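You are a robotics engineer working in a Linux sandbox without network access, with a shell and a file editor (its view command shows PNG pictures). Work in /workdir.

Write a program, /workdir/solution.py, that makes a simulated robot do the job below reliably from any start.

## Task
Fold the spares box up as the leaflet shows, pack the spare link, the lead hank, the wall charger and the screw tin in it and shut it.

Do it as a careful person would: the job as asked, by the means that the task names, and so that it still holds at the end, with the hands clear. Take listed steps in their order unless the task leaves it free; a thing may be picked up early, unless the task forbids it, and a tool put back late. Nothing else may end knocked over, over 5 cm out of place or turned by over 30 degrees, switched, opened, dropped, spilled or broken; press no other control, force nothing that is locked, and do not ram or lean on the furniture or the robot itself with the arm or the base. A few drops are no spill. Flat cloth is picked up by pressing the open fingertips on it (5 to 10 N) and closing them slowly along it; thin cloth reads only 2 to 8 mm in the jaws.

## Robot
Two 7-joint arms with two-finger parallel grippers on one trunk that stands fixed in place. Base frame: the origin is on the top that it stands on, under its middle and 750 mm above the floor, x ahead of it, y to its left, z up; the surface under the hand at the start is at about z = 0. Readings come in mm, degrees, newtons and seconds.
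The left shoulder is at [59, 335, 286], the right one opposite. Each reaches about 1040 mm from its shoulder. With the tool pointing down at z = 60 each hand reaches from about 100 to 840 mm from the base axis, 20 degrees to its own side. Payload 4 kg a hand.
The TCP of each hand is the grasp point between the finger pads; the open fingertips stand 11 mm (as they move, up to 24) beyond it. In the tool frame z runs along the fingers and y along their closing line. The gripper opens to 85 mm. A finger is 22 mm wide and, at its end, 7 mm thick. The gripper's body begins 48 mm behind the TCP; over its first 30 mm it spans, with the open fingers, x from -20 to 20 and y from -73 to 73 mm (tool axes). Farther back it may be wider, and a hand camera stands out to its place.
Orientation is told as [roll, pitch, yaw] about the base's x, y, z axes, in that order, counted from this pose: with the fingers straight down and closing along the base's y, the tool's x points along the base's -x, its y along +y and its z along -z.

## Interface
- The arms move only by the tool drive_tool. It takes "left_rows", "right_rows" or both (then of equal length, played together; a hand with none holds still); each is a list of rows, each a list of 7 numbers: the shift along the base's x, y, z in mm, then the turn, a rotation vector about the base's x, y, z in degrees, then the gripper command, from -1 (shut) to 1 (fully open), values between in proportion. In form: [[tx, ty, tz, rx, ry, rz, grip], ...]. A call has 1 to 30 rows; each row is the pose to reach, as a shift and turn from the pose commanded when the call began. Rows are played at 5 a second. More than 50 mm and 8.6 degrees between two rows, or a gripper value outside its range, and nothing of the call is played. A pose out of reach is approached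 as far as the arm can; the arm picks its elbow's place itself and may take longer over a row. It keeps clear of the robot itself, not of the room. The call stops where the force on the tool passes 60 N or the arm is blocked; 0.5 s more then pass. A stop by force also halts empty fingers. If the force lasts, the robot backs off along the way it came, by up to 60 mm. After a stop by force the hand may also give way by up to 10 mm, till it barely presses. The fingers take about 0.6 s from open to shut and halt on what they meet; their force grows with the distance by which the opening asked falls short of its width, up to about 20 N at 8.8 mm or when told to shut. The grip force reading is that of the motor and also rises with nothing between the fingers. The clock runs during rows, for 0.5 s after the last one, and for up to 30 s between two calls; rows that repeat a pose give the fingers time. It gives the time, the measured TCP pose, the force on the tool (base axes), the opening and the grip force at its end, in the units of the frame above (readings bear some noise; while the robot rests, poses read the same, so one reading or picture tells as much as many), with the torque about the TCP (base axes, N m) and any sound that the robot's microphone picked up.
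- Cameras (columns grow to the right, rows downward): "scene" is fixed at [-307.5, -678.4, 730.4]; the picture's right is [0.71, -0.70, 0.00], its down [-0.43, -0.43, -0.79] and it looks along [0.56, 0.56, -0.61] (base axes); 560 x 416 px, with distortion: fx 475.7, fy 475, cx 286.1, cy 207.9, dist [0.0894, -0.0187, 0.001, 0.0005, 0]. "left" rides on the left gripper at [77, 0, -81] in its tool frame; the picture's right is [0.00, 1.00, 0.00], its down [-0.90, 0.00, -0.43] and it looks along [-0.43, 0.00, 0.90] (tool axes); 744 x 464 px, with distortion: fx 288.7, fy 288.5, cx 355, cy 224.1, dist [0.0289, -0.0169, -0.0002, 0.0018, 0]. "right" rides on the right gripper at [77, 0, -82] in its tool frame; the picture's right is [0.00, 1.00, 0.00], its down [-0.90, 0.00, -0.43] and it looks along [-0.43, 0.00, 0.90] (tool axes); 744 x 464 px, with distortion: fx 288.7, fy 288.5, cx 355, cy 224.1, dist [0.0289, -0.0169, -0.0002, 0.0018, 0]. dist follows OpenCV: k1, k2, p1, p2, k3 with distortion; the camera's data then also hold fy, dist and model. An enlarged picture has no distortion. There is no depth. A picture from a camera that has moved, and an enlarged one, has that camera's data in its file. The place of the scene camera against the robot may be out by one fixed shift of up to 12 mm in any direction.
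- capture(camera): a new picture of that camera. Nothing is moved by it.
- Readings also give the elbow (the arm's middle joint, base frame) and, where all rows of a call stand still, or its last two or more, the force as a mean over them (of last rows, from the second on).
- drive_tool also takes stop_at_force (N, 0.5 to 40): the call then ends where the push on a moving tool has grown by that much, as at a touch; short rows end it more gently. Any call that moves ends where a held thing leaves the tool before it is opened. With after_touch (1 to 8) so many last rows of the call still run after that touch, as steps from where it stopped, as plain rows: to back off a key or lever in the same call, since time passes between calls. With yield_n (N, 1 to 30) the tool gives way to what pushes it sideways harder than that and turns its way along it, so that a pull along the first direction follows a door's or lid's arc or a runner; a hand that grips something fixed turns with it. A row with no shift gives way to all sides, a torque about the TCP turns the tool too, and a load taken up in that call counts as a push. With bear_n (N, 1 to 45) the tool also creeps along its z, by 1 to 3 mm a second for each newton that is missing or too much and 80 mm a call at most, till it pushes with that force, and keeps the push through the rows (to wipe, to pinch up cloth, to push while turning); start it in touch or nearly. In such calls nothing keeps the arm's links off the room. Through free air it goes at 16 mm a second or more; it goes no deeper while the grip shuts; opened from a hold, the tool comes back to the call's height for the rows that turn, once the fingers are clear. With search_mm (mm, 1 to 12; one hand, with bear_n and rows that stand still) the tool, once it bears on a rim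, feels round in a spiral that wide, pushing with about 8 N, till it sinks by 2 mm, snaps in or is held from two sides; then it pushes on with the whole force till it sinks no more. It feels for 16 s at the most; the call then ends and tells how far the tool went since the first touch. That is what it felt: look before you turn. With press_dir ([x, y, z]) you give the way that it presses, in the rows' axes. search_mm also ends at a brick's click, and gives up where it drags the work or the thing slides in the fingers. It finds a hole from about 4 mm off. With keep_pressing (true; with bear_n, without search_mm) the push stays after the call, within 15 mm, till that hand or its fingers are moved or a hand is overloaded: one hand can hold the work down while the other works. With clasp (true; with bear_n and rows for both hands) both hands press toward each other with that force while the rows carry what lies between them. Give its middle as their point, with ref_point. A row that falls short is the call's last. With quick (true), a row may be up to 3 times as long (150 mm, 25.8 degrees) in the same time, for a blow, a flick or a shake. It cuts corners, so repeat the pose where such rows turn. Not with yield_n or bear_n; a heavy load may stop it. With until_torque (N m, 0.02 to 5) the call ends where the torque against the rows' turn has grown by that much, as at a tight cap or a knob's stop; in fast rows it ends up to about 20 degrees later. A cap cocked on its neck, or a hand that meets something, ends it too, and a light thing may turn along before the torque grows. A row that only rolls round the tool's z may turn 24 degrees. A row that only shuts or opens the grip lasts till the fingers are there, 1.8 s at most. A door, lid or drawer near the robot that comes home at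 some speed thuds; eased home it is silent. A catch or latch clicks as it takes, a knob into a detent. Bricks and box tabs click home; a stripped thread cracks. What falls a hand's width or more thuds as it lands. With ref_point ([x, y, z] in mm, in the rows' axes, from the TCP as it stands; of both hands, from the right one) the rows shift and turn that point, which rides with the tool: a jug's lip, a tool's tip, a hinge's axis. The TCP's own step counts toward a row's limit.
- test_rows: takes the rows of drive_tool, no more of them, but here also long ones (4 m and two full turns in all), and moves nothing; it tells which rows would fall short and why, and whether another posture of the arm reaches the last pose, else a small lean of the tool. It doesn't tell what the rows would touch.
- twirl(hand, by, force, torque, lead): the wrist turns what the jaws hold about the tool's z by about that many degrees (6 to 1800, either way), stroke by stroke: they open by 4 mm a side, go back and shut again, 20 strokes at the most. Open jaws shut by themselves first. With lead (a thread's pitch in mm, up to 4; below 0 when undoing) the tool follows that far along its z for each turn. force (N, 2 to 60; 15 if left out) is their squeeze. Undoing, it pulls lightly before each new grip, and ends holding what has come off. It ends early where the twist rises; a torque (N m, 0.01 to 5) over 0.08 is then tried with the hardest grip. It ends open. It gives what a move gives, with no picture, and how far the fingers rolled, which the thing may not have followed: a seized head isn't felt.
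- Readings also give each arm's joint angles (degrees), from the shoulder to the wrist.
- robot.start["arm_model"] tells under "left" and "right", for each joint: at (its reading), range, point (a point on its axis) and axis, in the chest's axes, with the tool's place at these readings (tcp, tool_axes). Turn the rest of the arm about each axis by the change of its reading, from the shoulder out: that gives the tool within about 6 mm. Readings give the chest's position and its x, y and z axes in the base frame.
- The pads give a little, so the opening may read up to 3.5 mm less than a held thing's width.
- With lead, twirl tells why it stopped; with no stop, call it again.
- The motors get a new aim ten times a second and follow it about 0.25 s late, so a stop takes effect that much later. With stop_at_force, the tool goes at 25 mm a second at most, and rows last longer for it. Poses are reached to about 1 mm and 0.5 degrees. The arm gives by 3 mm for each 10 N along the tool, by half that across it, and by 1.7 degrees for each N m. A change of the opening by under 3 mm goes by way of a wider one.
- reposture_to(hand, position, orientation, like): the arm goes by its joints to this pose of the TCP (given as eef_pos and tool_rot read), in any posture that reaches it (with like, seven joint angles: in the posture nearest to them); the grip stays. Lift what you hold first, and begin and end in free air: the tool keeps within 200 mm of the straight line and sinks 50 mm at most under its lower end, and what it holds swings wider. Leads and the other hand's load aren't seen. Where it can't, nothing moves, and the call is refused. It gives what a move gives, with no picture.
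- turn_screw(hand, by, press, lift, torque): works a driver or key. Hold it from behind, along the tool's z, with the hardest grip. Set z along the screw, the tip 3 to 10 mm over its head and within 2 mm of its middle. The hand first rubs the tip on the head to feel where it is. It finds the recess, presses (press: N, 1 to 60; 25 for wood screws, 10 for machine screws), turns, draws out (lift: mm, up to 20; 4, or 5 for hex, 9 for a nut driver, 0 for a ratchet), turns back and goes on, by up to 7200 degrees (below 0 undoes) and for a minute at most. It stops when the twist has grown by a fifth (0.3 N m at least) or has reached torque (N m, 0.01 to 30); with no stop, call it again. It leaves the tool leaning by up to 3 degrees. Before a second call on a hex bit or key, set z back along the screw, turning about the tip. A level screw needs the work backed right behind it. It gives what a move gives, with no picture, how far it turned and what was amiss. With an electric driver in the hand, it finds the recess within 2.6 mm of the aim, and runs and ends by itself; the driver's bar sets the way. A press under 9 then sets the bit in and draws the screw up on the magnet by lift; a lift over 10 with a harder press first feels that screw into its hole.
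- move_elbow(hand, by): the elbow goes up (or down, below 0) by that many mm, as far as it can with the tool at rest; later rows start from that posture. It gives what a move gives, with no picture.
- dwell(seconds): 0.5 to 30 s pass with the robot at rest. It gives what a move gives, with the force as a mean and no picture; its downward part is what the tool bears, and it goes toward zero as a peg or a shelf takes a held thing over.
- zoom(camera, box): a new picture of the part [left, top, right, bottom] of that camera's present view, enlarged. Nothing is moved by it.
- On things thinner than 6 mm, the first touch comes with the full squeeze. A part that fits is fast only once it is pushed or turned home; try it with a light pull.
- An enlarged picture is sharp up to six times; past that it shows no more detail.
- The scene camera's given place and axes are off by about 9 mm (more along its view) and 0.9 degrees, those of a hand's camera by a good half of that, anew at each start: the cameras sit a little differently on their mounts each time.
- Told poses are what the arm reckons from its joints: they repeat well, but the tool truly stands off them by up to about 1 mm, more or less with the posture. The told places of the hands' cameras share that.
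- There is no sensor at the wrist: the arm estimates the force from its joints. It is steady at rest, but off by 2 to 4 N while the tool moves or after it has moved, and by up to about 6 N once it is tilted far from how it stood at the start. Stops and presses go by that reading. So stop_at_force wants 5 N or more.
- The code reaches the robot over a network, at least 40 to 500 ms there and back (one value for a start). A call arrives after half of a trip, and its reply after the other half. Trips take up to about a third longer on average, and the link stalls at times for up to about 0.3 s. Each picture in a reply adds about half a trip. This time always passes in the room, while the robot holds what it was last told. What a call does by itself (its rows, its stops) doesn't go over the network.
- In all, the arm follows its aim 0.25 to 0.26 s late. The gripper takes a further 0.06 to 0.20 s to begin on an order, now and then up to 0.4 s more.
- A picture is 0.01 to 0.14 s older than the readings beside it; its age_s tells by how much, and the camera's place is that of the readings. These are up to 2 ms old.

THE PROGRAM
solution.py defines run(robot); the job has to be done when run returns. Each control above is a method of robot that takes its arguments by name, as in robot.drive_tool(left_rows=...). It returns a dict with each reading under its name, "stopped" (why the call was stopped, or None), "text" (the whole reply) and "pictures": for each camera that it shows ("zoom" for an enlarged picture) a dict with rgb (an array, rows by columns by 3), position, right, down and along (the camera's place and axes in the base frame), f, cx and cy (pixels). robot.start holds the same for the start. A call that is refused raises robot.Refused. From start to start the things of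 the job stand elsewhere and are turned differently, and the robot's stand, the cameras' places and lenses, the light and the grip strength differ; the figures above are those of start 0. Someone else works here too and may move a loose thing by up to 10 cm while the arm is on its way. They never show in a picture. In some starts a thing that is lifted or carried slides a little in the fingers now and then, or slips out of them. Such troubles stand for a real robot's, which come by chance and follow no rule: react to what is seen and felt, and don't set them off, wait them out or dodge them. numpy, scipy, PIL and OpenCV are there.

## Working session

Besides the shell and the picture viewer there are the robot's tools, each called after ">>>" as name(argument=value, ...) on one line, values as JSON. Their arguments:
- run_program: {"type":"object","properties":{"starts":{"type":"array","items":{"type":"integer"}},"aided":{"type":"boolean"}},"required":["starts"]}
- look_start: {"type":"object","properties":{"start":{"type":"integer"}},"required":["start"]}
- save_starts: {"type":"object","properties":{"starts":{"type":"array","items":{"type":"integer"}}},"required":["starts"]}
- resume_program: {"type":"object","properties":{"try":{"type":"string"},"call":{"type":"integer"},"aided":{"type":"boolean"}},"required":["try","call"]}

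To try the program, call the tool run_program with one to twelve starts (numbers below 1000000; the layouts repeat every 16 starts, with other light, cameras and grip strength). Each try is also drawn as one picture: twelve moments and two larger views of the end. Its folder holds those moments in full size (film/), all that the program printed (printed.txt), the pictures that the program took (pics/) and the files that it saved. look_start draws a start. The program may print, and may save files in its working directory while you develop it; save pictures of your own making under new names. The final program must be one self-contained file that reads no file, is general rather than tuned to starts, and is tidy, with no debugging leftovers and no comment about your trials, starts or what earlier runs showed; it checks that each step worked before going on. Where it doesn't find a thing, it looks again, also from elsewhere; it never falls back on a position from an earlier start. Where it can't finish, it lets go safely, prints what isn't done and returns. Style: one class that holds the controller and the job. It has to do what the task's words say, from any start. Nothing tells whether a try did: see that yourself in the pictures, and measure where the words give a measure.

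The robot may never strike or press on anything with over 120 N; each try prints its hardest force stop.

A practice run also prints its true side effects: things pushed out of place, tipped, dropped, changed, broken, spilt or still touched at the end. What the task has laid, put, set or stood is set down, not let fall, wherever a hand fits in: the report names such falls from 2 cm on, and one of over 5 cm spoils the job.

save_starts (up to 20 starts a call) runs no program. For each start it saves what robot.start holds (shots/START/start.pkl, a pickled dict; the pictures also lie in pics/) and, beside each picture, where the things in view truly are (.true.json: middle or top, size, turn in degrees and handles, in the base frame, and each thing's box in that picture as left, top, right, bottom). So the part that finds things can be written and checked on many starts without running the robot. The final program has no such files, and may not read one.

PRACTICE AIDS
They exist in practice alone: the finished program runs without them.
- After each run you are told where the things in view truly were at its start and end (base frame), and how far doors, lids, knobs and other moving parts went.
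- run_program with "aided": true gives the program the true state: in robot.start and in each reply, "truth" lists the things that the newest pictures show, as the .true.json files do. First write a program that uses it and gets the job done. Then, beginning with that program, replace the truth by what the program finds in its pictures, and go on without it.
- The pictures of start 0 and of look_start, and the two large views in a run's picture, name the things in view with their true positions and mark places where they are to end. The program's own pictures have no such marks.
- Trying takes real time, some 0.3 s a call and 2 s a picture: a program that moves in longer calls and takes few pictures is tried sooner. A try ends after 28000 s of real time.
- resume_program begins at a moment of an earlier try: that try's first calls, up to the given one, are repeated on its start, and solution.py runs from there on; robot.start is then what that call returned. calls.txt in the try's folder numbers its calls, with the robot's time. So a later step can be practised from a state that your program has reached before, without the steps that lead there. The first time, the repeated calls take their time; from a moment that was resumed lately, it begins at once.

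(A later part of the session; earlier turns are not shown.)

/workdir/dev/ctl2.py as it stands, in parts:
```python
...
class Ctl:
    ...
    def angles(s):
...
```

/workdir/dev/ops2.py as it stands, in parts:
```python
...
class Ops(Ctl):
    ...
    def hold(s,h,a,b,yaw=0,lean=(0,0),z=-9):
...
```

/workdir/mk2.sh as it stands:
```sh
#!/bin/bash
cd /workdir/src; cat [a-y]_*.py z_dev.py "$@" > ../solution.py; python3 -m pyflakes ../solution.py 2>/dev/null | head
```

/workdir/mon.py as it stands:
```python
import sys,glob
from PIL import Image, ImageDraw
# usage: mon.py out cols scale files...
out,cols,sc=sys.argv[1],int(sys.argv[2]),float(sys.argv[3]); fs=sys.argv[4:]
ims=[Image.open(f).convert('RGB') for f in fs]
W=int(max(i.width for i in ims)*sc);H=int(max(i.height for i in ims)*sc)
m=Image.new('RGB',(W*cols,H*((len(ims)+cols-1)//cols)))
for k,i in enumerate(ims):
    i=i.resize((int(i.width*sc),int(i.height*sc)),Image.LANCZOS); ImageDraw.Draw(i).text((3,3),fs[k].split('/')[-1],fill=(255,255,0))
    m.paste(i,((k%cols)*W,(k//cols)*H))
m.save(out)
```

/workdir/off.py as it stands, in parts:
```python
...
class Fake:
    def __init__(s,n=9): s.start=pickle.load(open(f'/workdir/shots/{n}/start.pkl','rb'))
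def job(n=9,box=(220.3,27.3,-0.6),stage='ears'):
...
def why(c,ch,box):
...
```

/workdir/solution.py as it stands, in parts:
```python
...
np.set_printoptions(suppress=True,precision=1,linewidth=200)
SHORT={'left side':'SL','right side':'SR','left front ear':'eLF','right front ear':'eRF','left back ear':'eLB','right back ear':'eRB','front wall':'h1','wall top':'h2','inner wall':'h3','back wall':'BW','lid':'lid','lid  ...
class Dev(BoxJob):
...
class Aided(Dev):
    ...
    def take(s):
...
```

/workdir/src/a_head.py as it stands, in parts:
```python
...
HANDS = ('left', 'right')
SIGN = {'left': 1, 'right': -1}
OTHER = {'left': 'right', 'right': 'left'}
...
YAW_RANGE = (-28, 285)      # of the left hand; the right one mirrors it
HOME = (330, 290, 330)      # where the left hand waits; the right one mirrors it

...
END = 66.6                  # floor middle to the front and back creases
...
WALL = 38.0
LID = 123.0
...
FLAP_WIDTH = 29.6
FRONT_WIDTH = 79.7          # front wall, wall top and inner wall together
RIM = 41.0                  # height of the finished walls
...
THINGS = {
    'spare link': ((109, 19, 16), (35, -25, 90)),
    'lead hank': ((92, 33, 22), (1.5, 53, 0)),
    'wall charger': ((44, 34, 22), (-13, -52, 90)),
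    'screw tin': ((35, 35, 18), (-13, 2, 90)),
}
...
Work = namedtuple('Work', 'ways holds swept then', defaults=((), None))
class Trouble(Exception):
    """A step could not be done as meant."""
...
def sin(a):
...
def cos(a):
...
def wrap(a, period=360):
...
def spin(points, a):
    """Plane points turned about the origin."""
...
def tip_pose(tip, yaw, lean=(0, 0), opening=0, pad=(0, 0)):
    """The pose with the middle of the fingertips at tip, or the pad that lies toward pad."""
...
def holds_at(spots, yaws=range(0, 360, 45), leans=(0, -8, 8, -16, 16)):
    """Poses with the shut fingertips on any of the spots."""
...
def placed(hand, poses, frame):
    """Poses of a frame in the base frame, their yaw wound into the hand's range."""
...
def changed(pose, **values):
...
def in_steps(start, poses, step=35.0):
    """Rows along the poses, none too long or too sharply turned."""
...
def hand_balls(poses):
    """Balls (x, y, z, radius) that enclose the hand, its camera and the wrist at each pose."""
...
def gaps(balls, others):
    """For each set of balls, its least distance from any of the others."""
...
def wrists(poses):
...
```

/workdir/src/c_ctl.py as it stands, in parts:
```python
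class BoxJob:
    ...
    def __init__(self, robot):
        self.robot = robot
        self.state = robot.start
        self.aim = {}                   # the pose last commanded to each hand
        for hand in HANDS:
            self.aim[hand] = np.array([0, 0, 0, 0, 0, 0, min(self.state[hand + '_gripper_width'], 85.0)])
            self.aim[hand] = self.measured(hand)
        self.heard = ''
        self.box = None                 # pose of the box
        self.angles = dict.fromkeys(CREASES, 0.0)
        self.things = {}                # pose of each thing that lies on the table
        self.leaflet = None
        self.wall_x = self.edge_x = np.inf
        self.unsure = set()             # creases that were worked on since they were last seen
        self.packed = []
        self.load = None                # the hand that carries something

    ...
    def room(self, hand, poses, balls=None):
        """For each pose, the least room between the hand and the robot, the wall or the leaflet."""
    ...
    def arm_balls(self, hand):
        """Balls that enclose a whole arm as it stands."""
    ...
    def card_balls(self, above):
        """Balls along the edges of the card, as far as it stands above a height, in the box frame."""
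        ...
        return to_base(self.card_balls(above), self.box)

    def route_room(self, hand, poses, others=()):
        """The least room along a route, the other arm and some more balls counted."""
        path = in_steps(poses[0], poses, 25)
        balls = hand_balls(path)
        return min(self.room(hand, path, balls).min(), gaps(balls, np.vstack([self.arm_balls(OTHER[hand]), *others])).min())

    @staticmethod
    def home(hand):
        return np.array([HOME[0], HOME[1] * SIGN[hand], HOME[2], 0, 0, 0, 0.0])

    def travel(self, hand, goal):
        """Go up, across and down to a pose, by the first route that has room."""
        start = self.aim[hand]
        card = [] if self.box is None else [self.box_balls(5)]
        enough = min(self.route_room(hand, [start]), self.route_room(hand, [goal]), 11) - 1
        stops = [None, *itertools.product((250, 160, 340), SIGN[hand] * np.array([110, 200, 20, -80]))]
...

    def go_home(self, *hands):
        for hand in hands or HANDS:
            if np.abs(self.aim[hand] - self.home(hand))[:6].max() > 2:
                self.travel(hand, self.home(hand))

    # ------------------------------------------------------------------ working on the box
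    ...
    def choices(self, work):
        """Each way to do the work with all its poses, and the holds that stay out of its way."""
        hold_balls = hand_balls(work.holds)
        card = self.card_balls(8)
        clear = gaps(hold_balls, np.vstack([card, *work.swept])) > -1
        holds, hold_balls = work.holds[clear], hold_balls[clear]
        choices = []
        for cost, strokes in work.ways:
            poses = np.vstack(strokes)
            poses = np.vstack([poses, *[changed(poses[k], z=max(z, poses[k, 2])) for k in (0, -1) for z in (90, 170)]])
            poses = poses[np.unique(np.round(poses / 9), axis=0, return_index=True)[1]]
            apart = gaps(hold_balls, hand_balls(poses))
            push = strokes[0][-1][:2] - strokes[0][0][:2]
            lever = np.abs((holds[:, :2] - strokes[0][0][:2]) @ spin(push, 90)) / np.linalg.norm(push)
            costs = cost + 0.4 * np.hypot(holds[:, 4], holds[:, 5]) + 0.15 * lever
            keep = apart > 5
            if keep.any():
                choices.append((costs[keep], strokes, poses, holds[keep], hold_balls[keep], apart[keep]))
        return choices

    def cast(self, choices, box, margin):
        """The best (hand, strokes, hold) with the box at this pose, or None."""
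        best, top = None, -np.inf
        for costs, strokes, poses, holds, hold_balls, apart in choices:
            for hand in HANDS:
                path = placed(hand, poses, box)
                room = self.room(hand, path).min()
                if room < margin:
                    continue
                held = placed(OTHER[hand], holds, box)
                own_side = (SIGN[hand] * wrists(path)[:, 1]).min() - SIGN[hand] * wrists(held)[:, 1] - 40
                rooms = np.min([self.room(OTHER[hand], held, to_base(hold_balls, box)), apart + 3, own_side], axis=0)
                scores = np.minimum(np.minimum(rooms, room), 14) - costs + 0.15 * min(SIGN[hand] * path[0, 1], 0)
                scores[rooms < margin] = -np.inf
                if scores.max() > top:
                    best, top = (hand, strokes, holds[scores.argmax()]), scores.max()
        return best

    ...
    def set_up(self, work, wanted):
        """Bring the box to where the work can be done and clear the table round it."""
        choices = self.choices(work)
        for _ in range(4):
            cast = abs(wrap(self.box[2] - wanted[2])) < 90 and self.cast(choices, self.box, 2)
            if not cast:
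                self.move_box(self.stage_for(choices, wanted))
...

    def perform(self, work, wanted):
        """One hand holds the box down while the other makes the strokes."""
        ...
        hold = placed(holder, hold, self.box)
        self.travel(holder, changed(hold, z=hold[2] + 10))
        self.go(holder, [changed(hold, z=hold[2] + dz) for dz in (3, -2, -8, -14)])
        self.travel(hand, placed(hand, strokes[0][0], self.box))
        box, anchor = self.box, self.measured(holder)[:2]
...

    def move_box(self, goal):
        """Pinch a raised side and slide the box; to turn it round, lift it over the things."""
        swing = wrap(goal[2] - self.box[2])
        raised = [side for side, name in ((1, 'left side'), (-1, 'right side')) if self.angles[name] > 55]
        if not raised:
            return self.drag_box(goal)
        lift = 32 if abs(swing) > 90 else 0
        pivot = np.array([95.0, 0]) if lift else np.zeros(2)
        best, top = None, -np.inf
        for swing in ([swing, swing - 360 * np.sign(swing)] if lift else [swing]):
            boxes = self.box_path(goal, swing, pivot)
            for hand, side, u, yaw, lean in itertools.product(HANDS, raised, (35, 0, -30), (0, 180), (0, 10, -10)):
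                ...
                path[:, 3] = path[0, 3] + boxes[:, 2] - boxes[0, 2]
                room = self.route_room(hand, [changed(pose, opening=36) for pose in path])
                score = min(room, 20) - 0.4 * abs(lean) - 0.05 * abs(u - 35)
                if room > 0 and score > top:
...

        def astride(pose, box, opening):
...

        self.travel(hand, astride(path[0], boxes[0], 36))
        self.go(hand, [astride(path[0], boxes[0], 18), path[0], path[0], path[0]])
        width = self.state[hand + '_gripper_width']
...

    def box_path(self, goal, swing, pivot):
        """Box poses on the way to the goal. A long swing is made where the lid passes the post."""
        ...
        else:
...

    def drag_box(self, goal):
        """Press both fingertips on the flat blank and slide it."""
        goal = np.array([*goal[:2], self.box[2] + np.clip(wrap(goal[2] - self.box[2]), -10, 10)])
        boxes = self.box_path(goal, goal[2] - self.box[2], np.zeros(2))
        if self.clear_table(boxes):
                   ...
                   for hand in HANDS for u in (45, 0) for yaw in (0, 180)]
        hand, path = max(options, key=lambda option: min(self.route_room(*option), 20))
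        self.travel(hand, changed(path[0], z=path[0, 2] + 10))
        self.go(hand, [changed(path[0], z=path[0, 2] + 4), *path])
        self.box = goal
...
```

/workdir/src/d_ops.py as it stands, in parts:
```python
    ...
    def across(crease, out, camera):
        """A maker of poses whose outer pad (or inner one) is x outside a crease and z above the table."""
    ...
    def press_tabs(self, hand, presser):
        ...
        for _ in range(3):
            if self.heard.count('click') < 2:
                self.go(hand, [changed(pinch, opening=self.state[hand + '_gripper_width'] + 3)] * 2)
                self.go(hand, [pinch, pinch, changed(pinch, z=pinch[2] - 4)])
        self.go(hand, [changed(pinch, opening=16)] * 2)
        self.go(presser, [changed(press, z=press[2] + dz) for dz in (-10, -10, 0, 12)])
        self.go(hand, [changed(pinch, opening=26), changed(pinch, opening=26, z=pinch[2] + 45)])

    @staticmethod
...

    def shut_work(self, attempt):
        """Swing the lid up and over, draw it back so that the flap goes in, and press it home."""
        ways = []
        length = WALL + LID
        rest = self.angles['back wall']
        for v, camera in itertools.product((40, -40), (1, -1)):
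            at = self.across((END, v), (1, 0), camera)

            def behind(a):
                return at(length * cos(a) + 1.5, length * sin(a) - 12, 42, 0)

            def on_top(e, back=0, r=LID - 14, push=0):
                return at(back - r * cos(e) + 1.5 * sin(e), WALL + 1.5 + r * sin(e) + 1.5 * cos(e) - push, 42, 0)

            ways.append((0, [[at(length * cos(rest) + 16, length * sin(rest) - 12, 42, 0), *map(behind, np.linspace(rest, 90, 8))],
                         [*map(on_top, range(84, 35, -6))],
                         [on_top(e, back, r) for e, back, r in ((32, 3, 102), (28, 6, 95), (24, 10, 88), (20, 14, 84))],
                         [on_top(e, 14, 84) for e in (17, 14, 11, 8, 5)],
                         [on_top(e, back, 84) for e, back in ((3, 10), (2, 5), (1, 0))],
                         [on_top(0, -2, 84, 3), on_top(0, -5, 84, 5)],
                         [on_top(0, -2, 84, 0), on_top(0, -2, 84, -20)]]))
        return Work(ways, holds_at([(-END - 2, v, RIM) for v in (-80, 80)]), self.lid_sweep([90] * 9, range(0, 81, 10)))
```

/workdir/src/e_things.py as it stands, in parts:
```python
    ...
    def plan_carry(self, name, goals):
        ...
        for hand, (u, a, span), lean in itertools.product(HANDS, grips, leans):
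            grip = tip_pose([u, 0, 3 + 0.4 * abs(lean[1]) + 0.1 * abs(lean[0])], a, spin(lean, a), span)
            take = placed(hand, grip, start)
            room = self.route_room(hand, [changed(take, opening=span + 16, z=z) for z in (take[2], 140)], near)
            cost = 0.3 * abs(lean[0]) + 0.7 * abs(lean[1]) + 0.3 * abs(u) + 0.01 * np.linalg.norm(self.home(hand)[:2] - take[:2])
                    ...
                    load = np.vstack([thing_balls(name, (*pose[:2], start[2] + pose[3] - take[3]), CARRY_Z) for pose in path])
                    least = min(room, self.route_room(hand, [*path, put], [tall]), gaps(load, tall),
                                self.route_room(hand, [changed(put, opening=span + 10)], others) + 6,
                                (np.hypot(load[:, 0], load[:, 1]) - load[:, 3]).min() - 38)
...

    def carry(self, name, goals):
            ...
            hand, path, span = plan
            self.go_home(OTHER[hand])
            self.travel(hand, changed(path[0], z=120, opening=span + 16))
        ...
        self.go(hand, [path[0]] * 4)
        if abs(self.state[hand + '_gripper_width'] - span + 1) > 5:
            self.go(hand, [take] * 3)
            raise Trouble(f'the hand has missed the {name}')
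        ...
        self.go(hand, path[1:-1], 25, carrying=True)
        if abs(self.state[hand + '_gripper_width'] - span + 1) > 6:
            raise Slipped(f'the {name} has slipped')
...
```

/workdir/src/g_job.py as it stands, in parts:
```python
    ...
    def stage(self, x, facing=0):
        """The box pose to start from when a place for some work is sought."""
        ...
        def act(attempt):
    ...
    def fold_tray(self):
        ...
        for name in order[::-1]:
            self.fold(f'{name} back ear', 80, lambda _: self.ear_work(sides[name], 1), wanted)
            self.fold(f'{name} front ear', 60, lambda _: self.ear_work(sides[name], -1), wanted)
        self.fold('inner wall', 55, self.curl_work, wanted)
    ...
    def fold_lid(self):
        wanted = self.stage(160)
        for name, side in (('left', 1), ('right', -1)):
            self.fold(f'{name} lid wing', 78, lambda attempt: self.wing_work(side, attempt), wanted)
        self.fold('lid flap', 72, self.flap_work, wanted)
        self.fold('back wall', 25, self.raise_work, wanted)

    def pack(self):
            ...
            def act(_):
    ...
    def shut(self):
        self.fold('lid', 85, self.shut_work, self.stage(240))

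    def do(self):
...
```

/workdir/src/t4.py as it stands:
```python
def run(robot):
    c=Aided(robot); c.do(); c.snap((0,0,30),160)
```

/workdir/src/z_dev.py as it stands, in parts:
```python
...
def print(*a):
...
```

```bash
cd /workdir; python3 mon.py /tmp/m.png 3 1.0 runs/003_start8/pics/00[2-5]_zoom.png runs/003_start8/pics/009_zoom.png runs/003_start8/pics/010_zoom.png; ls runs/00[4-9]*/pics | grep zoom.png | wc -l; ls /tmp/*.png
```

```text
22
/tmp/a.png
/tmp/b.png
/tmp/m.png
/tmp/m0.png
/tmp/m1.png
```

View /tmp/m.png

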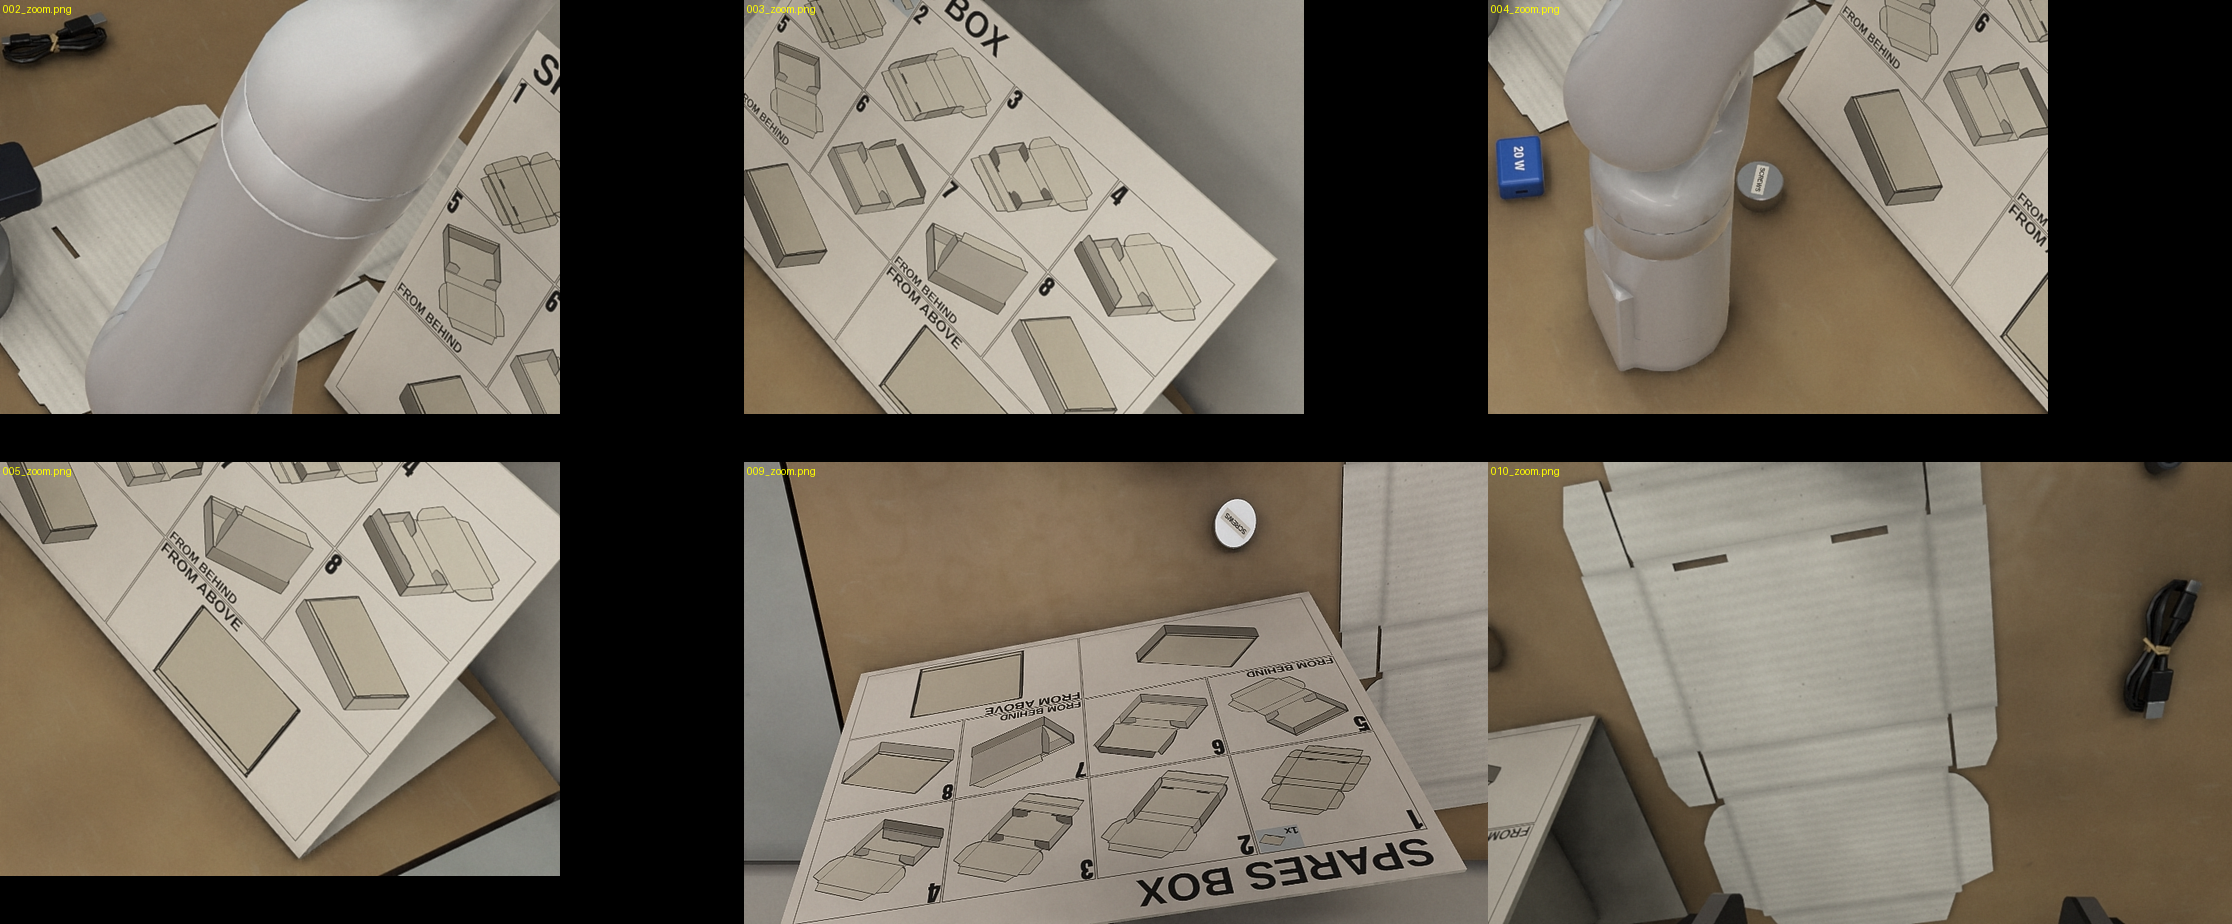

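```bash
cd /workdir; ls shots/2 shots/2/pics; python3 mon.py /tmp/m.png 3 1.2 shots/2/pics/000_scene.png shots/3/pics/000_scene.png shots/10/pics/000_scene.png shots/14/pics/000_scene.png shots/1/pics/000_scene.png shots/5/pics/000_scene.png; python3 - <<'E'
import json,glob
for n in range(16):
    T={}
    for f in glob.glob(f'/workdir/shots/{n}/pics/*.true.json'):
        d=json.load(open(f)); d=d if isinstance(d,list) else d.get('things',d)
        for t in d: T[t['name']]=t
    print(n,' '.join('%s(%.0f,%.0f,%.0f)'%(k.split()[-1],*T[k]['centre'][:2],T[k].get('yaw',0)) for k in ('spares box','spare link','lead hank','wall charger','screw tin','box leaflet') if k in T), [k for k in T if not k.startswith('spares box') and k not in ('spare link','lead hank','wall charger','screw tin','box leaflet')])
E
cat dev/true_pose.json | head -30
```

```text
shots/2:
pics
start.pkl

shots/2/pics:
000_left.json
000_left.png
000_left.true.json
000_right.json
000_right.png
000_right.true.json
000_scene.json
000_scene.png
000_scene.true.json
0 box(169,-8,-86) link(83,185,21) hank(213,215,-23) charger(30,-215,-66) leaflet(352,-424,-91) []
1 box(194,44,-90) link(9,217,17) hank(254,259,26) charger(68,-147,-50) tin(149,-161,-74) leaflet(340,-305,-92) []
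2 box(161,-3,91) link(208,-195,178) hank(42,-208,150) charger(270,207,126) tin(88,246,84) []
3 box(166,-21,86) link(236,-241,164) hank(43,-215,146) charger(152,163,111) tin(73,227,84) []
4 box(197,-7,-102) link(16,170,26) hank(154,215,-15) leaflet(357,-409,-82) []
5 box(164,-36,-86) link(17,155,-31) hank(310,140,21) charger(10,-181,-79) tin(208,-211,-80) leaflet(358,-374,-88) []
6 box(188,-25,-79) link(23,146,6) hank(211,175,20) charger(30,-238,-109) tin(181,-270,-112) leaflet(327,-409,-91) []
7 box(188,3,-80) link(84,209,-21) hank(200,197,-1) charger(36,-210,-76) leaflet(358,-408,-90) []
8 box(165,-33,-81) link(16,169,32) hank(164,216,-6) charger(7,-178,-107) tin(166,-264,-126) leaflet(346,-382,-80) []
9 box(200,-16,-96) link(132,222,3) hank(270,171,-3) charger(55,-198,-120) tin(130,-263,-68) leaflet(368,-372,-87) []
10 box(136,-2,92) link(177,-259,-150) hank(41,-251,178) charger(218,193,129) tin(133,185,99) []
11 box(146,15,-83) link(42,173,7) hank(166,214,-7) charger(105,-193,-102) leaflet(359,-401,-93) []
12 box(139,-44,-91) link(150,220,-2) hank(212,143,4) charger(32,-234,-65) tin(179,-256,-93) leaflet(350,-401,-89) []
13 box(190,-43,-70) link(65,154,12) hank(247,180,1) charger(-1,-185,-109) tin(169,-275,-112) leaflet(318,-416,-92) []
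14 box(186,-5,84) hank(20,-185,-179) charger(170,177,86) tin(118,194,92) []
15 box(132,-29,-94) link(33,184,-26) hank(203,221,17) charger(104,-230,-107) tin(194,-264,-56) leaflet(368,-401,-91) []
{"0": [169.0009771735409, -7.8693122642184035, 3.804356695997202], "1": [194.51063742038193, 44.34314145678716, -0.17087696459498455], "2": [160.80517088832477, -2.891493432448071, 180.7771106254165], "3": [166.3351430589383, -21.099413954441104, 175.66263291489187], "4": [197.1124949643688, -7.088296648139341, -11.965367635435966], "5": [163.95904947704202, -36.303101440131435, 4.058603264295032], "6": [187.6892729265464, -24.563165717934577, 10.853479253186933], "7": [187.83596400449727, 2.634695453278645, 9.679543814219251], "8": [164.97285658402922, -33.02252296706543, 9.477021615288693], "9": [199.8800578347366, -16.010095406781016, -5.807278469667729], "10": [136.11672545563616, -2.303521359833775, 181.89160646621264], "11": [146.4672702658145, 15.037355859309535, 7.296121771353627], "12": [139.36143883092618, -43.899675971368175, -0.8414239887400895], "13": [190.44302214660317, -43.34403536601035, 20.06252675142883], "14": [186.44524246103896, -4.9327610902651715, 174.00159885587567], "15": [131.57545419339218, -28.964164573545567, -3.779645792170671]}
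```

View /tmp/m.png

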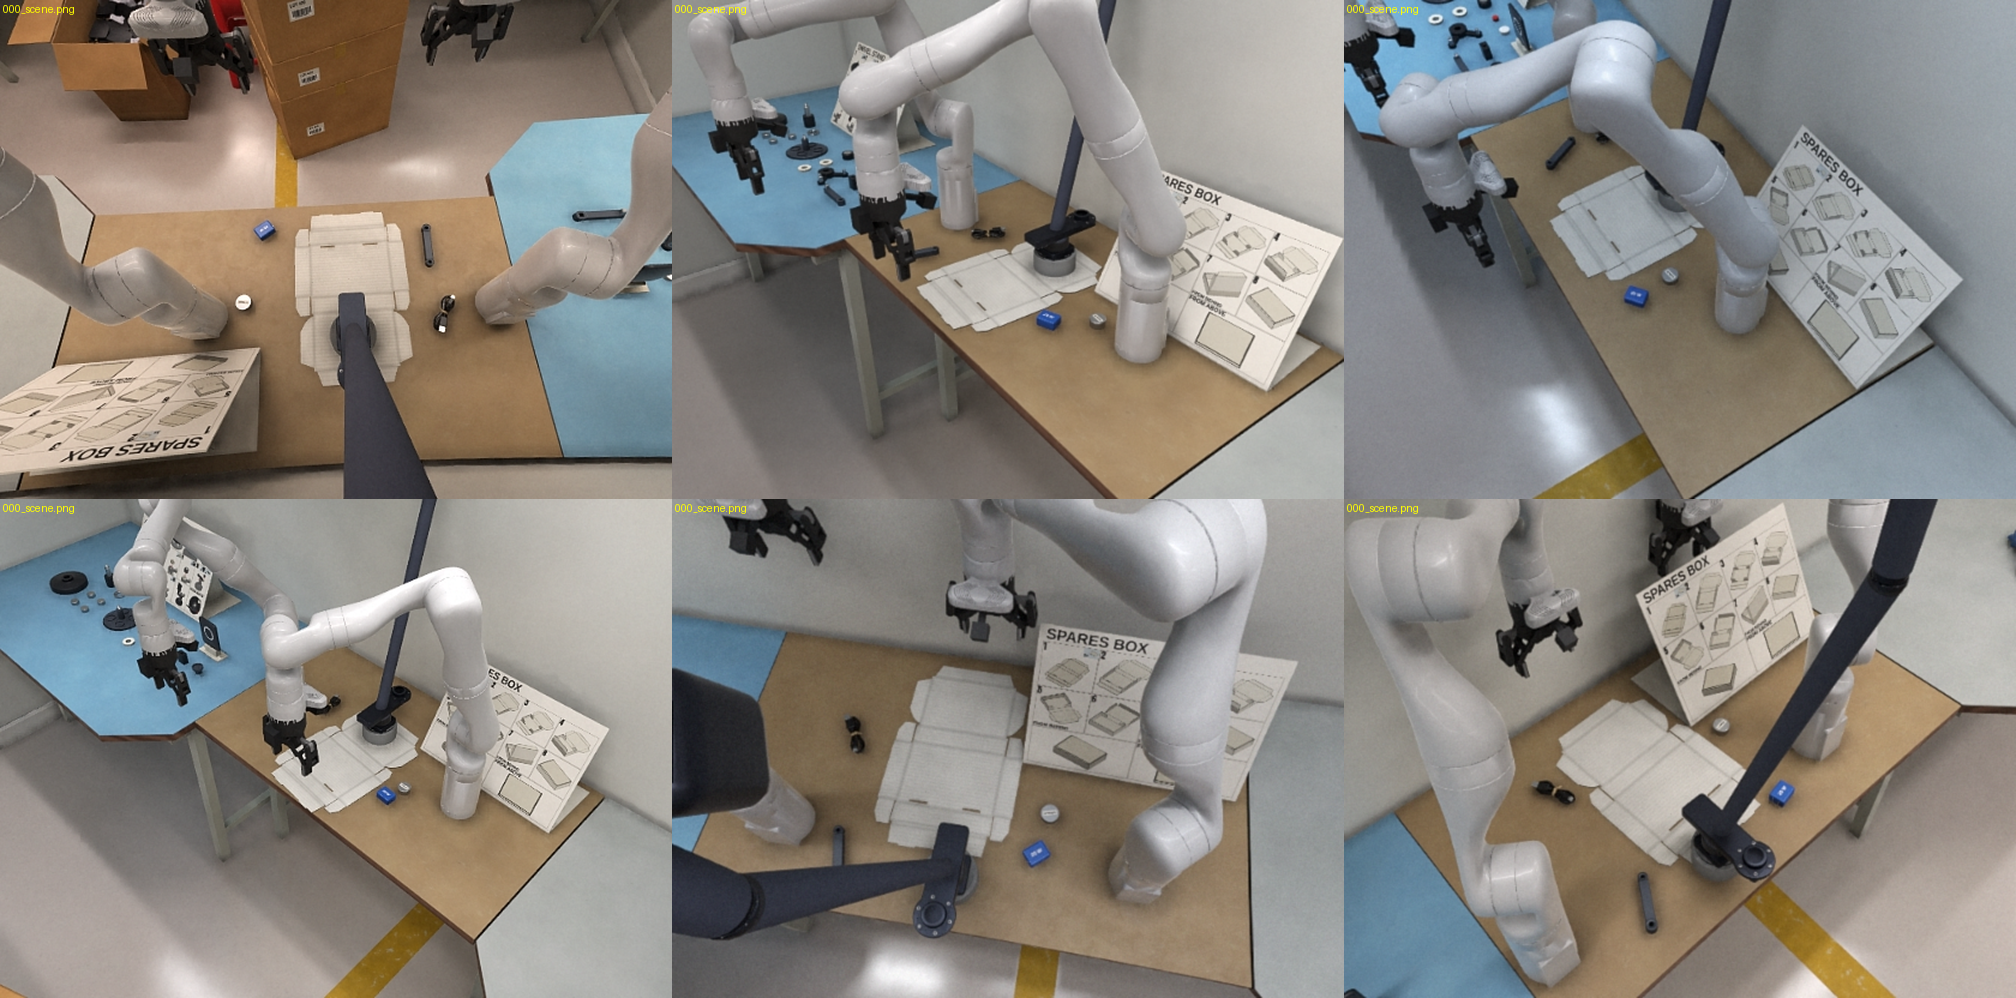

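```bash
cd /workdir; cp -r src src_bak1; python3 - <<'E'
def sub(p,*pairs):
    s=open(p).read()
    for a,b in pairs:
        assert a in s,(p,a)
        s=s.replace(a,b)
    open(p,'w').write(s)
def between(p,a,b,new):
    s=open(p).read(); i=s.index(a); j=s.index(b,i) if b else len(s); open(p,'w').write(s[:i]+new+s[j:])
sub('src/a_head.py',("HOME = (330, 290, 330)      # where the left hand waits; the right one mirrors it",
"HOME = (210, 190, 330)      # where the left hand waits and looks at the box; the right one mirrors it\nPARK = (300, 330, 330)      # where it leaves the whole table to the other hand"))
sub('src/c_ctl.py',("""    def home(hand):
        return np.array([HOME[0], HOME[1] * SIGN[hand], HOME[2], 0, 0, 0, 0.0])""","""    def home(hand, place=HOME):
        return np.array([place[0], place[1] * SIGN[hand], place[2], 0, 0, 0, 0.0])"""),
("""    def go_home(self, *hands):
        for hand in hands or HANDS:
            if np.abs(self.aim[hand] - self.home(hand))[:6].max() > 2:
                self.travel(hand, self.home(hand))
""","""    def go_home(self, *hands, place=HOME):
        for hand in hands or HANDS:
            if np.abs(self.aim[hand] - self.home(hand, place)).max() > 2:
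                self.travel(hand, self.home(hand, place))
"""),
("""- costs + 0.15 * min(SIGN[hand] * path[0, 1], 0)
""","""- costs + 0.15 * min(SIGN[hand] * path[0, 1], 0)
                scores -= 0.01 * (np.abs(held[:, 3]) + abs(path[0, 3]))
"""),
("""        self.travel(holder, changed(hold, z=hold[2] + 10))
        self.go(holder, [changed(hold, z=hold[2] + dz) for dz in (3, -2, -8, -14)])
""","""        self.travel(holder, changed(hold, z=hold[2] + 100))
        self.check_box(holder)
        self.go(holder, [changed(hold, z=hold[2] + dz) for dz in (20, 10, 3, -2, -8, -14)])
"""),
("""        lift = 32 if abs(swing) > 90 else 0
        pivot = np.array([95.0, 0]) if lift else np.zeros(2)
""","""        lift = 36 if abs(swing) > 90 else 0
"""),("self.box_path(goal, swing, pivot)","self.box_path(goal, swing)"),
("goal[2] - self.box[2], np.zeros(2))","goal[2] - self.box[2])"),
("""        self.travel(hand, astride(path[0], boxes[0], 36))
""","""        self.go_home(OTHER[hand], place=PARK)
        self.travel(hand, astride(path[0], boxes[0], 36))
"""),
("""        self.travel(hand, changed(path[0], z=path[0, 2] + 10))
""","""        self.go_home(OTHER[hand], place=PARK)
        self.travel(hand, changed(path[0], z=path[0, 2] + 10))
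"""),
("""                room = self.route_room(hand, [changed(pose, opening=36) for pose in path])
""","""                room = self.room(hand, [changed(pose, opening=36) for pose in path]).min()
"""),
("key=lambda option: min(self.route_room(*option), 20))","key=lambda option: min(self.room(*option).min(), 20))"),
)
between('src/c_ctl.py','    def box_path','    def drag_box','''    def box_path(self, goal, swing):
        """Box poses on the way to the goal. A long swing is made first, away from the post."""
        end = self.box[2] + swing
        keys = [self.box, *([(*self.box[:2], end)] if abs(swing) > 90 else []), (*goal[:2], end)]
        return np.vstack([np.linspace(a, b, int(np.abs(np.subtract(b, a)).max() / 6) + 2) for a, b in zip(keys, keys[1:])])

''')
sub('src/d_ops.py',("""        self.go(hand, [changed(pinch, opening=16)] * 2)
        self.go(presser, [changed(press, z=press[2] + dz) for dz in (-10, -10, 0, 12)])
        self.go(hand, [changed(pinch, opening=26), changed(pinch, opening=26, z=pinch[2] + 45)])
""","""        if self.heard.count('click') < 2:
            self.go(hand, [changed(pinch, opening=26)] * 2)
            raise Trouble('the tabs have not clicked')
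        top = placed(hand, tip_pose([u, v, RIM], pinch[3] - self.box[2]), self.box)
        self.go(hand, [changed(pinch, opening=24)] * 2 + [changed(top, z=top[2] + 10, opening=w) for w in (24, 0, 0)])
        self.go(hand, [changed(top, z=top[2] + dz) for dz in (3, -2, -6, -9, -9, 0, 10)])
"""))
between('src/d_ops.py','    @staticmethod\n    def lid_sweep',None,'''    def shut_work(self, attempt):
        """Take the lid up by its edge and over, hold it back so that the flap goes in, and press it home."""
        def on_lid(slope, wall, r=LID):
            """A point on the outside of the lid, as (x, z) from the back crease."""
            return np.array([WALL * cos(wall) + r * cos(slope) + 1.5 * sin(slope),
                             1.5 + WALL * sin(wall) + r * sin(slope) - 1.5 * cos(slope)])

        def natural(slope):
            return np.interp(slope, (0, 104, 145, 180), (0, 60, 79, 90))

        slope = self.angles['back wall'] + self.angles['lid']
        x, z = on_lid(slope, self.angles['back wall'])
        ways = []
        for v, camera in itertools.product((40, -40), (1, -1)):
            at = self.across((END, v), (1, 0), camera)

            def lifting(a):
                bite, below = np.interp(a, (20, 50), (10, 0)), np.interp(a, (22, 55), (0, 14))
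                return at(*(on_lid(a, natural(a)) - [bite, below]), 60, np.interp(a, (50, 90), (4.8, 0)))

            def closing(a, wall, r, opening, lean=0, push=0):
                return at(*(on_lid(a, wall, r) - [0, push]), opening, lean)

            if z < 25:
                start = [at(162.5 + dx, dz) for dx, dz in ((11, 12), (11, 1), (5, 1), (0, 1), (-5, 1), (-10, 1))]
                start += map(lifting, (2, 4, 6, 9, 12, 16, 20, 25))
            else:
                start = [at(x + 14, z - 14, 60, 0)]
            ways.append((0, [
                start + [lifting(a) for a in range(30, 91, 6) if a > slope],
                [closing(a, natural(a), 109, 50) for a in range(96, 145, 6)],
                [closing(*p) for p in ((149, 79, 104, 46), (153, 79, 98, 43), (157, 79, 93, 40))],
                [closing(*p) for p in ((160, 79, 90, 37), (163, 79, 90, 37))],
                [closing(*p) for p in ((165, 79, 90, 37), (167, 80, 90, 37))],
                [closing(*p) for p in ((169, 81, 90, 37), (171, 83, 90, 37))],
                [closing(*p) for p in ((173, 85, 90, 37, 2), (175, 87, 91, 37, 5))],
                [closing(*p) for p in ((177, 89, 94, 37, 8), (179, 90, 97, 37, 10))],
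                [closing(180, 90, 100, 37, 10, push) for push in (2, 5, 7, 7)],
                [closing(180, 90, 100, 37, 10, push) for push in (3, 0, -3, -6, -12, -25)]]))
        edge = [on_lid(a, natural(a)) + reach * np.array([-sin(a), cos(a)]) for a in range(90, 166, 8) for reach in (0, 26)]
        swept = [(END + x, v, z, 3) for x, z in edge for v in np.linspace(-85, 85, 18)]
        spots = [(-END, side * v, RIM) for side in (1, -1) for v in (80, 60)]
        return Work(ways, holds_at(spots, range(0, 360, 90), (0, -6)), [swept])
''')
sub('src/e_things.py',("tip_pose([u, 0, 3 + 0.4","tip_pose([u, 0, height / 4 + 0.4"),
("self.go_home(OTHER[hand])","self.go_home(OTHER[hand], place=PARK)"),
("""        if abs(self.state[hand + '_gripper_width'] - span + 1) > 5:
""","""        held = self.state[hand + '_gripper_width']
        if not 0.6 * span < held < span + 6:
"""),("abs(self.state[hand + '_gripper_width'] - span + 1) > 6","abs(self.state[hand + '_gripper_width'] - held) > 6"),
("""        for _ in range(4):
            plan = self.plan_carry(name, goals)""","""        for _ in range(4):
            plan = self.plan_carry(name, goals)"""),
("self.route_room(hand, [changed(take, opening=span + 16, z=z) for z in (take[2], 140)], near)","self.clearance(hand, [changed(take, opening=span + 16, z=z) for z in (take[2], 140)], near)"),
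("self.route_room(hand, [*path, put], [tall])","self.clearance(hand, [*path, put], [tall])"),
("self.route_room(hand, [changed(put, opening=span + 10)], others)","self.clearance(hand, [changed(put, opening=span + 10)], others)"))
between('src/c_ctl.py','    def route_room','    @staticmethod\n    def home','''    def clearance(self, hand, poses, others):
        """The least room along a route, some more balls counted."""
        path = in_steps(poses[0], poses, 25)
        balls = hand_balls(path)
        return min(self.room(hand, path, balls).min(), gaps(balls, np.vstack(others)).min())

    def route_room(self, hand, poses, others=()):
        return self.clearance(hand, poses, [self.arm_balls(OTHER[hand]), *others])

''')
sub('src/g_job.py',("        self.fold('back wall', 25, self.raise_work, wanted)\n",""),("self.shut_work, self.stage(240))","self.shut_work, self.stage(175))"),
("        wanted = self.stage(160)\n","        wanted = self.stage(min(160, self.edge_x - 205))\n"))
E
cat > fake.py <<'E'
import sys,json,glob,pickle,time,builtins,traceback
sys.path.insert(0,'/workdir')
import solution as S
from solution import *
print=builtins.print
S.print=builtins.print
POSE=json.load(open('/workdir/dev/true_pose.json'))
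def layout(n):
    T={}
    for f in glob.glob(f'/workdir/shots/{n}/pics/*.true.json'):
        d=json.load(open(f)); d=d if isinstance(d,list) else d.get('things',d)
        for t in d: T[t['name']]=t
    th={k:np.array([*T[k]['centre'][:2],T[k]['yaw']],float) for k in THINGS if k in T}
    guess={0:('screw tin',(130,-215,0)),4:('screw tin',(150,-230,0)),7:('screw tin',(150,-220,0)),11:('screw tin',(200,-215,0)),14:('spare link',(200,-220,170))}
    if n in guess: th[guess[n][0]]=np.array(guess[n][1],float)
    if n==4: th['wall charger']=np.array([40,-200,-80.])
    t=T.get('box leaflet'); lf=np.array([*t['centre'][:2],t['yaw']+90.]) if t else np.array([-200,400,0.])
    return np.array(POSE[str(n)]),th,lf
def elbow(hand,pose):
    s=np.array([59,335*SIGN[hand],286.]); w=wrists(pose); d=np.linalg.norm(w-s); e=(w-s)/d
    a=(421**2-315**2+d*d)/(2*d); h=np.sqrt(max(421**2-a*a,0)); up=np.array([0,0.3*SIGN[hand],1.]); up-=up@e*e
    return s+a*e+h*up/np.linalg.norm(up)
class R:
    def __init__(s,n): s.start=pickle.load(open(f'/workdir/shots/{n}/start.pkl','rb'))
EFFECT={'side':82,'lid wing':91,'lid flap':91,'back ear':90,'front ear':72,'inner wall':80}
class Fake(BoxJob):
    def __init__(s,n,verbose=True):
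        super().__init__(R(n)); s.state=dict(s.state); s.box,s.things,s.leaflet=layout(n); s.rows_n=0; s.calls=0; s.v=verbose; s.ev=[]; s.width=3
        if abs(wrap(s.box[2]))<90: s.wall_x=490
        else: s.edge_x=337
    def say(s,*a):
        if s.v: print('   ',*a)
    def measured(s,hand): return s.aim[hand].copy() if hasattr(s,'box') else super().measured(hand)
    def go(s,hand,poses,step=35.,carrying=False,**o):
        p=in_steps(s.aim[hand],poses,step); s.rows_n+=len(p); s.calls+=(len(p)+19)//20; s.aim[hand]=p[-1]
        s.state[hand+'_elbow']=elbow(hand,p[-1]); s.state[hand+'_gripper_width']=max(p[-1,6],s.width); s.heard+=' click click'
        return False
    def survey(s): s.go_home()
    def see_box(s): s.go_home()
    def check_box(s,h): pass
    def see_things(s): pass
    def see_thing(s,name,hand): s.width=THINGS[name][0][1]
    def move_box(s,goal):
        s.width=3; s.say('move',s.box,'->',goal); b=s.box.copy(); super().move_box(goal)
        if not np.allclose(b,s.box): s.ev.append('move')
    def drag_box(s,goal): s.ev.append('drag'); super().drag_box(goal)
    def plan_carry(s,name,goals):
        t=time.time(); p=super().plan_carry(name,goals); s.ev.append(name.split()[1])
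        s.say('carry',name,s.things[name],len(goals),p and (p[0],p[1][0],p[1][-1]),'%.1fs'%(time.time()-t)); return p
    def set_up(s,work,wanted):
        t=time.time(); c=super().set_up(work,wanted); s.say('cast',c[0],c[1][0][0],c[2],'%.1fs'%(time.time()-t)); return c
    def fold(s,name,least,work,wanted):
        s.say('==',name); s.perform(work(0),wanted)
        for k,v in EFFECT.items():
            if name.endswith(k): s.angles[name]=v
        if name.endswith('side'):
            for e in ('front','back'): s.angles[name.replace('side',e+' ear')]=-43
        if name=='front wall': s.angles.update({'front wall':89,'wall top':86,'inner wall':93,'left side':89,'right side':89,'left front ear':89,'right front ear':89})
        if name in('inner wall','front wall'): s.box=s.box+[*spin([7,0],s.box[2]),0]
        if name=='lid flap': s.box=s.box+[-5,0,0]
    def until(s,what,done,act,tries=4): act(0)
if __name__=='__main__':
    ns=[int(a) for a in sys.argv[1:] if a.isdigit()]
    for n in ns:
        c=Fake(n,'v' in sys.argv); t=time.time()
        try: c.do(); r='ok'
        except Trouble as e: r='TROUBLE %s'%e
        print(n,r,'calls',c.calls,'rows',c.rows_n,'cpu %.0f'%(time.time()-t),c.box,c.ev,flush=True)
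E
./mk2.sh t4.py; export OMP_NUM_THREADS=1; python3 fake.py 9 v
```

```text
    == left side
    cast left [ 20.  112.1  30.4   0.    0.    4.8  60. ] [ 20.  -53.4  26.9 315.    0.   -8.    0. ] 0.6s
    == right side
    move [199.9 -16.   -5.8] -> [222.  28.   0.]
    carry lead hank [270. 171.  -3.] 12 ('left', array([270. , 171. ,  28.9,  -3. ,   0. ,   0. ,  33. ]), array([300. , 240. ,  27.9,   0. ,   0. ,   0. ,  33. ])) 0.6s
    move [199.9 -16.   -5.8] -> [222.  28.   0.]
    cast right [  20.  -112.1   30.4    0.     0.    -4.8   60. ] [23.3 56.6 26.  45.   8.  16.   0. ] 1.7s
    == right back ear
    cast right [  91.9 -117.9   28.8    0.     9.     6.    36. ] [-25.   45.   27.1   0.    0.    0.    0. ] 1.7s
    == right front ear
    cast right [ -88.5 -119.    30.1  180.     0.     3.    36. ] [ 25.   62.   27.1 180.    0.    0.    0. ] 1.4s
    == left back ear
    cast left [ 88.5 121.4  32.    0.    0.    3.   36. ] [-25.  -45.   27.1   0.    0.    0.    0. ] 1.5s
    == left front ear
    cast left [-85.  117.9  28.8   0.    9.   -6.   36. ] [ 25.  -48.4  26.9   0.    0.   -8.    0. ] 1.3s
    == inner wall
    cast left [-124.    35.    30.4  270.    -4.8    0.    60. ] [ 24.6  -3.3  26.  180.   16.   -8.    0. ] 2.0s
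    == front wall
    cast left [-92.3  35.   41.4  90.   -4.8   0.   60. ] [ 24.6  -3.3  26.  270.   16.   -8.    0. ] 2.1s
    == left lid wing
    cast left [176.   97.7  30.4   0.    0.    4.8  60. ] [185.  -53.4  26.9 315.    0.   -8.    0. ] 0.2s
    == right lid wing
    cast right [160.  -97.7  30.4   0.    0.   -4.8  60. ] [165.   53.4  26.9  45.    0.    8.    0. ] 0.2s
    == lid flap
    move [236.  28.   0.] -> [160.  28.   0.]
    cast left [234.9  30.   30.4 -90.    4.8   0.   60. ] [156.7 -53.3  26.7   0.   -8.   -8.    0. ] 1.0s
    carry spare link [132. 222.   3.] 1 ('right', array([ 132. ,  222. ,   28.3, -177. ,    0. ,    0. ,   19. ]), array([190. ,   3. ,  30.3, -90. ,   0. ,   0. ,  19. ])) 0.2s
    carry lead hank [300. 240.   0.] 1 ('left', array([300. , 240. ,  28.9,   0. ,   0. ,   0. ,  33. ]), array([156.5,  81. ,  30.9,   0. ,   0. ,   0. ,  33. ])) 0.2s
    carry wall charger [  55. -198. -120.] 1 ('left', array([  55. , -198. ,   28.8,  240. ,    0. ,    0. ,   34. ]), array([142. , -24. ,  30.8, 270. ,   0. ,   0. ,  34. ])) 0.1s
    carry screw tin [ 130. -263.  -68.] 1 ('left', array([ 130.6, -259. ,   28.3,  262. ,    1.4,    9.9,   35. ]), array([142. ,  34. ,  30.3, 270. ,   0. ,  10. ,  35. ])) 0.4s
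    == lid
9 TROUBLE there is no room to work on the box calls 203 rows 1757 cpu 18 [155.  28.   0.] ['hank', 'move', 'move', 'link', 'hank', 'charger', 'tin']
```

```bash
cd /workdir; export OMP_NUM_THREADS=1; python3 - <<'E'
import sys; sys.path.insert(0,'/workdir')
from off import *
c=job(9,(165,28,0),'lid')
w=c.shut_work(0); hb=hand_balls(w.holds); print(len(w.holds),(gaps(hb,c.card_balls(8))>-1).sum(),(gaps(hb,np.vstack(w.swept))>-1).sum(), gaps(hb,c.card_balls(8)).max(),gaps(hb,np.vstack(w.swept)).max())
ch=c.choices(w); print(len(ch)); why(c,ch,c.box)
E
```

```text
160 0 46 -3.949521532656613 0.07198424126377034
0
```

```bash
cd /workdir; export OMP_NUM_THREADS=1; sed -i 's/card = self.card_balls(8)$/card = self.card_balls(work.holds[:, 2].min() - 17)/' src/c_ctl.py; sed -i 's/swept = \[(END + x, v, z, 3)/swept = [(END + x, v, z, 0)/' src/d_ops.py; ./mk2.sh t4.py; python3 - <<'E'
import sys; sys.path.insert(0,'/workdir')
from off import *
c=job(9,(165,28,0),'lid')
w=c.shut_work(0); hb=hand_balls(w.holds); print(len(w.holds),(gaps(hb,c.card_balls(47))>-1).sum(),(gaps(hb,np.vstack(w.swept))>-1).sum())
ch=c.choices(w); print(len(ch)); why(c,ch,c.box); why(c,ch,(180,10,0))
E
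```

```text
160 160 62
4
left [40. 90.] room 33 post 53 reach 43 | holder -2 (room -2 apart 9 own 126) [-69.1 -83.4  64.8   0.   -6.   -8.    0. ]
right [40. 90.] room 33 post 53 reach 170 | holder -206 (room 8 apart 9 own -206) [-69.1 -83.4  64.8   0.   -6.   -8.    0. ]
left [ 40. -90.] room 33 post 56 reach 43 | holder 15 (room 17 apart 12 own 106) [-69.1 -63.4  64.8 180.   -6.   -8.    0. ]
right [ 40. -90.] room 33 post 56 reach 170 | holder -140 (room -25 apart 8 own -140) [-69.1 -60.   65.    0.   -6.    0.    0. ]
left [-40.  90.] room 33 post 33 reach 117 | holder -140 (room 18 apart 8 own -140) [-69.1  60.   65.    0.   -6.    0.    0. ]
right [-40.  90.] room 33 post 33 reach 94 | holder 9 (room 9 apart 8 own 60) [-69.1  60.   65.    0.   -6.    0.    0. ]
left [-40. -90.] room 33 post 33 reach 117 | holder -206 (room 61 apart 9 own -206) [-69.1  83.4  64.8   0.   -6.    8.    0. ]
right [-40. -90.] room 33 post 33 reach 94 | holder -53 (room -53 apart 9 own 126) [-69.1  83.4  64.8   0.   -6.    8.    0. ]
left [40. 90.] room 18 post 59 reach 63 | holder -18 (room -18 apart 9 own 126) [-69.1 -83.4  64.8   0.   -6.   -8.    0. ]
right [40. 90.] room 18 post 59 reach 156 | holder -206 (room 31 apart 9 own -206) [-69.1 -83.4  64.8   0.   -6.   -8.    0. ]
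left [ 40. -90.] room 18 post 59 reach 63 | holder 15 (room 24 apart 12 own 80) [-66.6 -80.   65.1   0.    0.    0.    0. ]
right [ 40. -90.] room 18 post 59 reach 156 | holder -140 (room -3 apart 8 own -140) [-69.1 -60.   65.    0.   -6.    0.    0. ]
left [-40.  90.] room 18 post 51 reach 137 | holder -140 (room 10 apart 8 own -140) [-69.1  60.   65.    0.   -6.    0.    0. ]
right [-40.  90.] room 18 post 51 reach 81 | holder 13 (room 13 apart 12 own 80) [-66.6  80.   65.1   0.    0.    0.    0. ]
left [-40. -90.] room 18 post 51 reach 137 | holder -206 (room 49 apart 9 own -206) [-69.1  83.4  64.8   0.   -6.    8.    0. ]
right [-40. -90.] room 18 post 51 reach 81 | holder -36 (room -36 apart 9 own 126) [-69.1  83.4  64.8   0.   -6.    8.    0. ]
```

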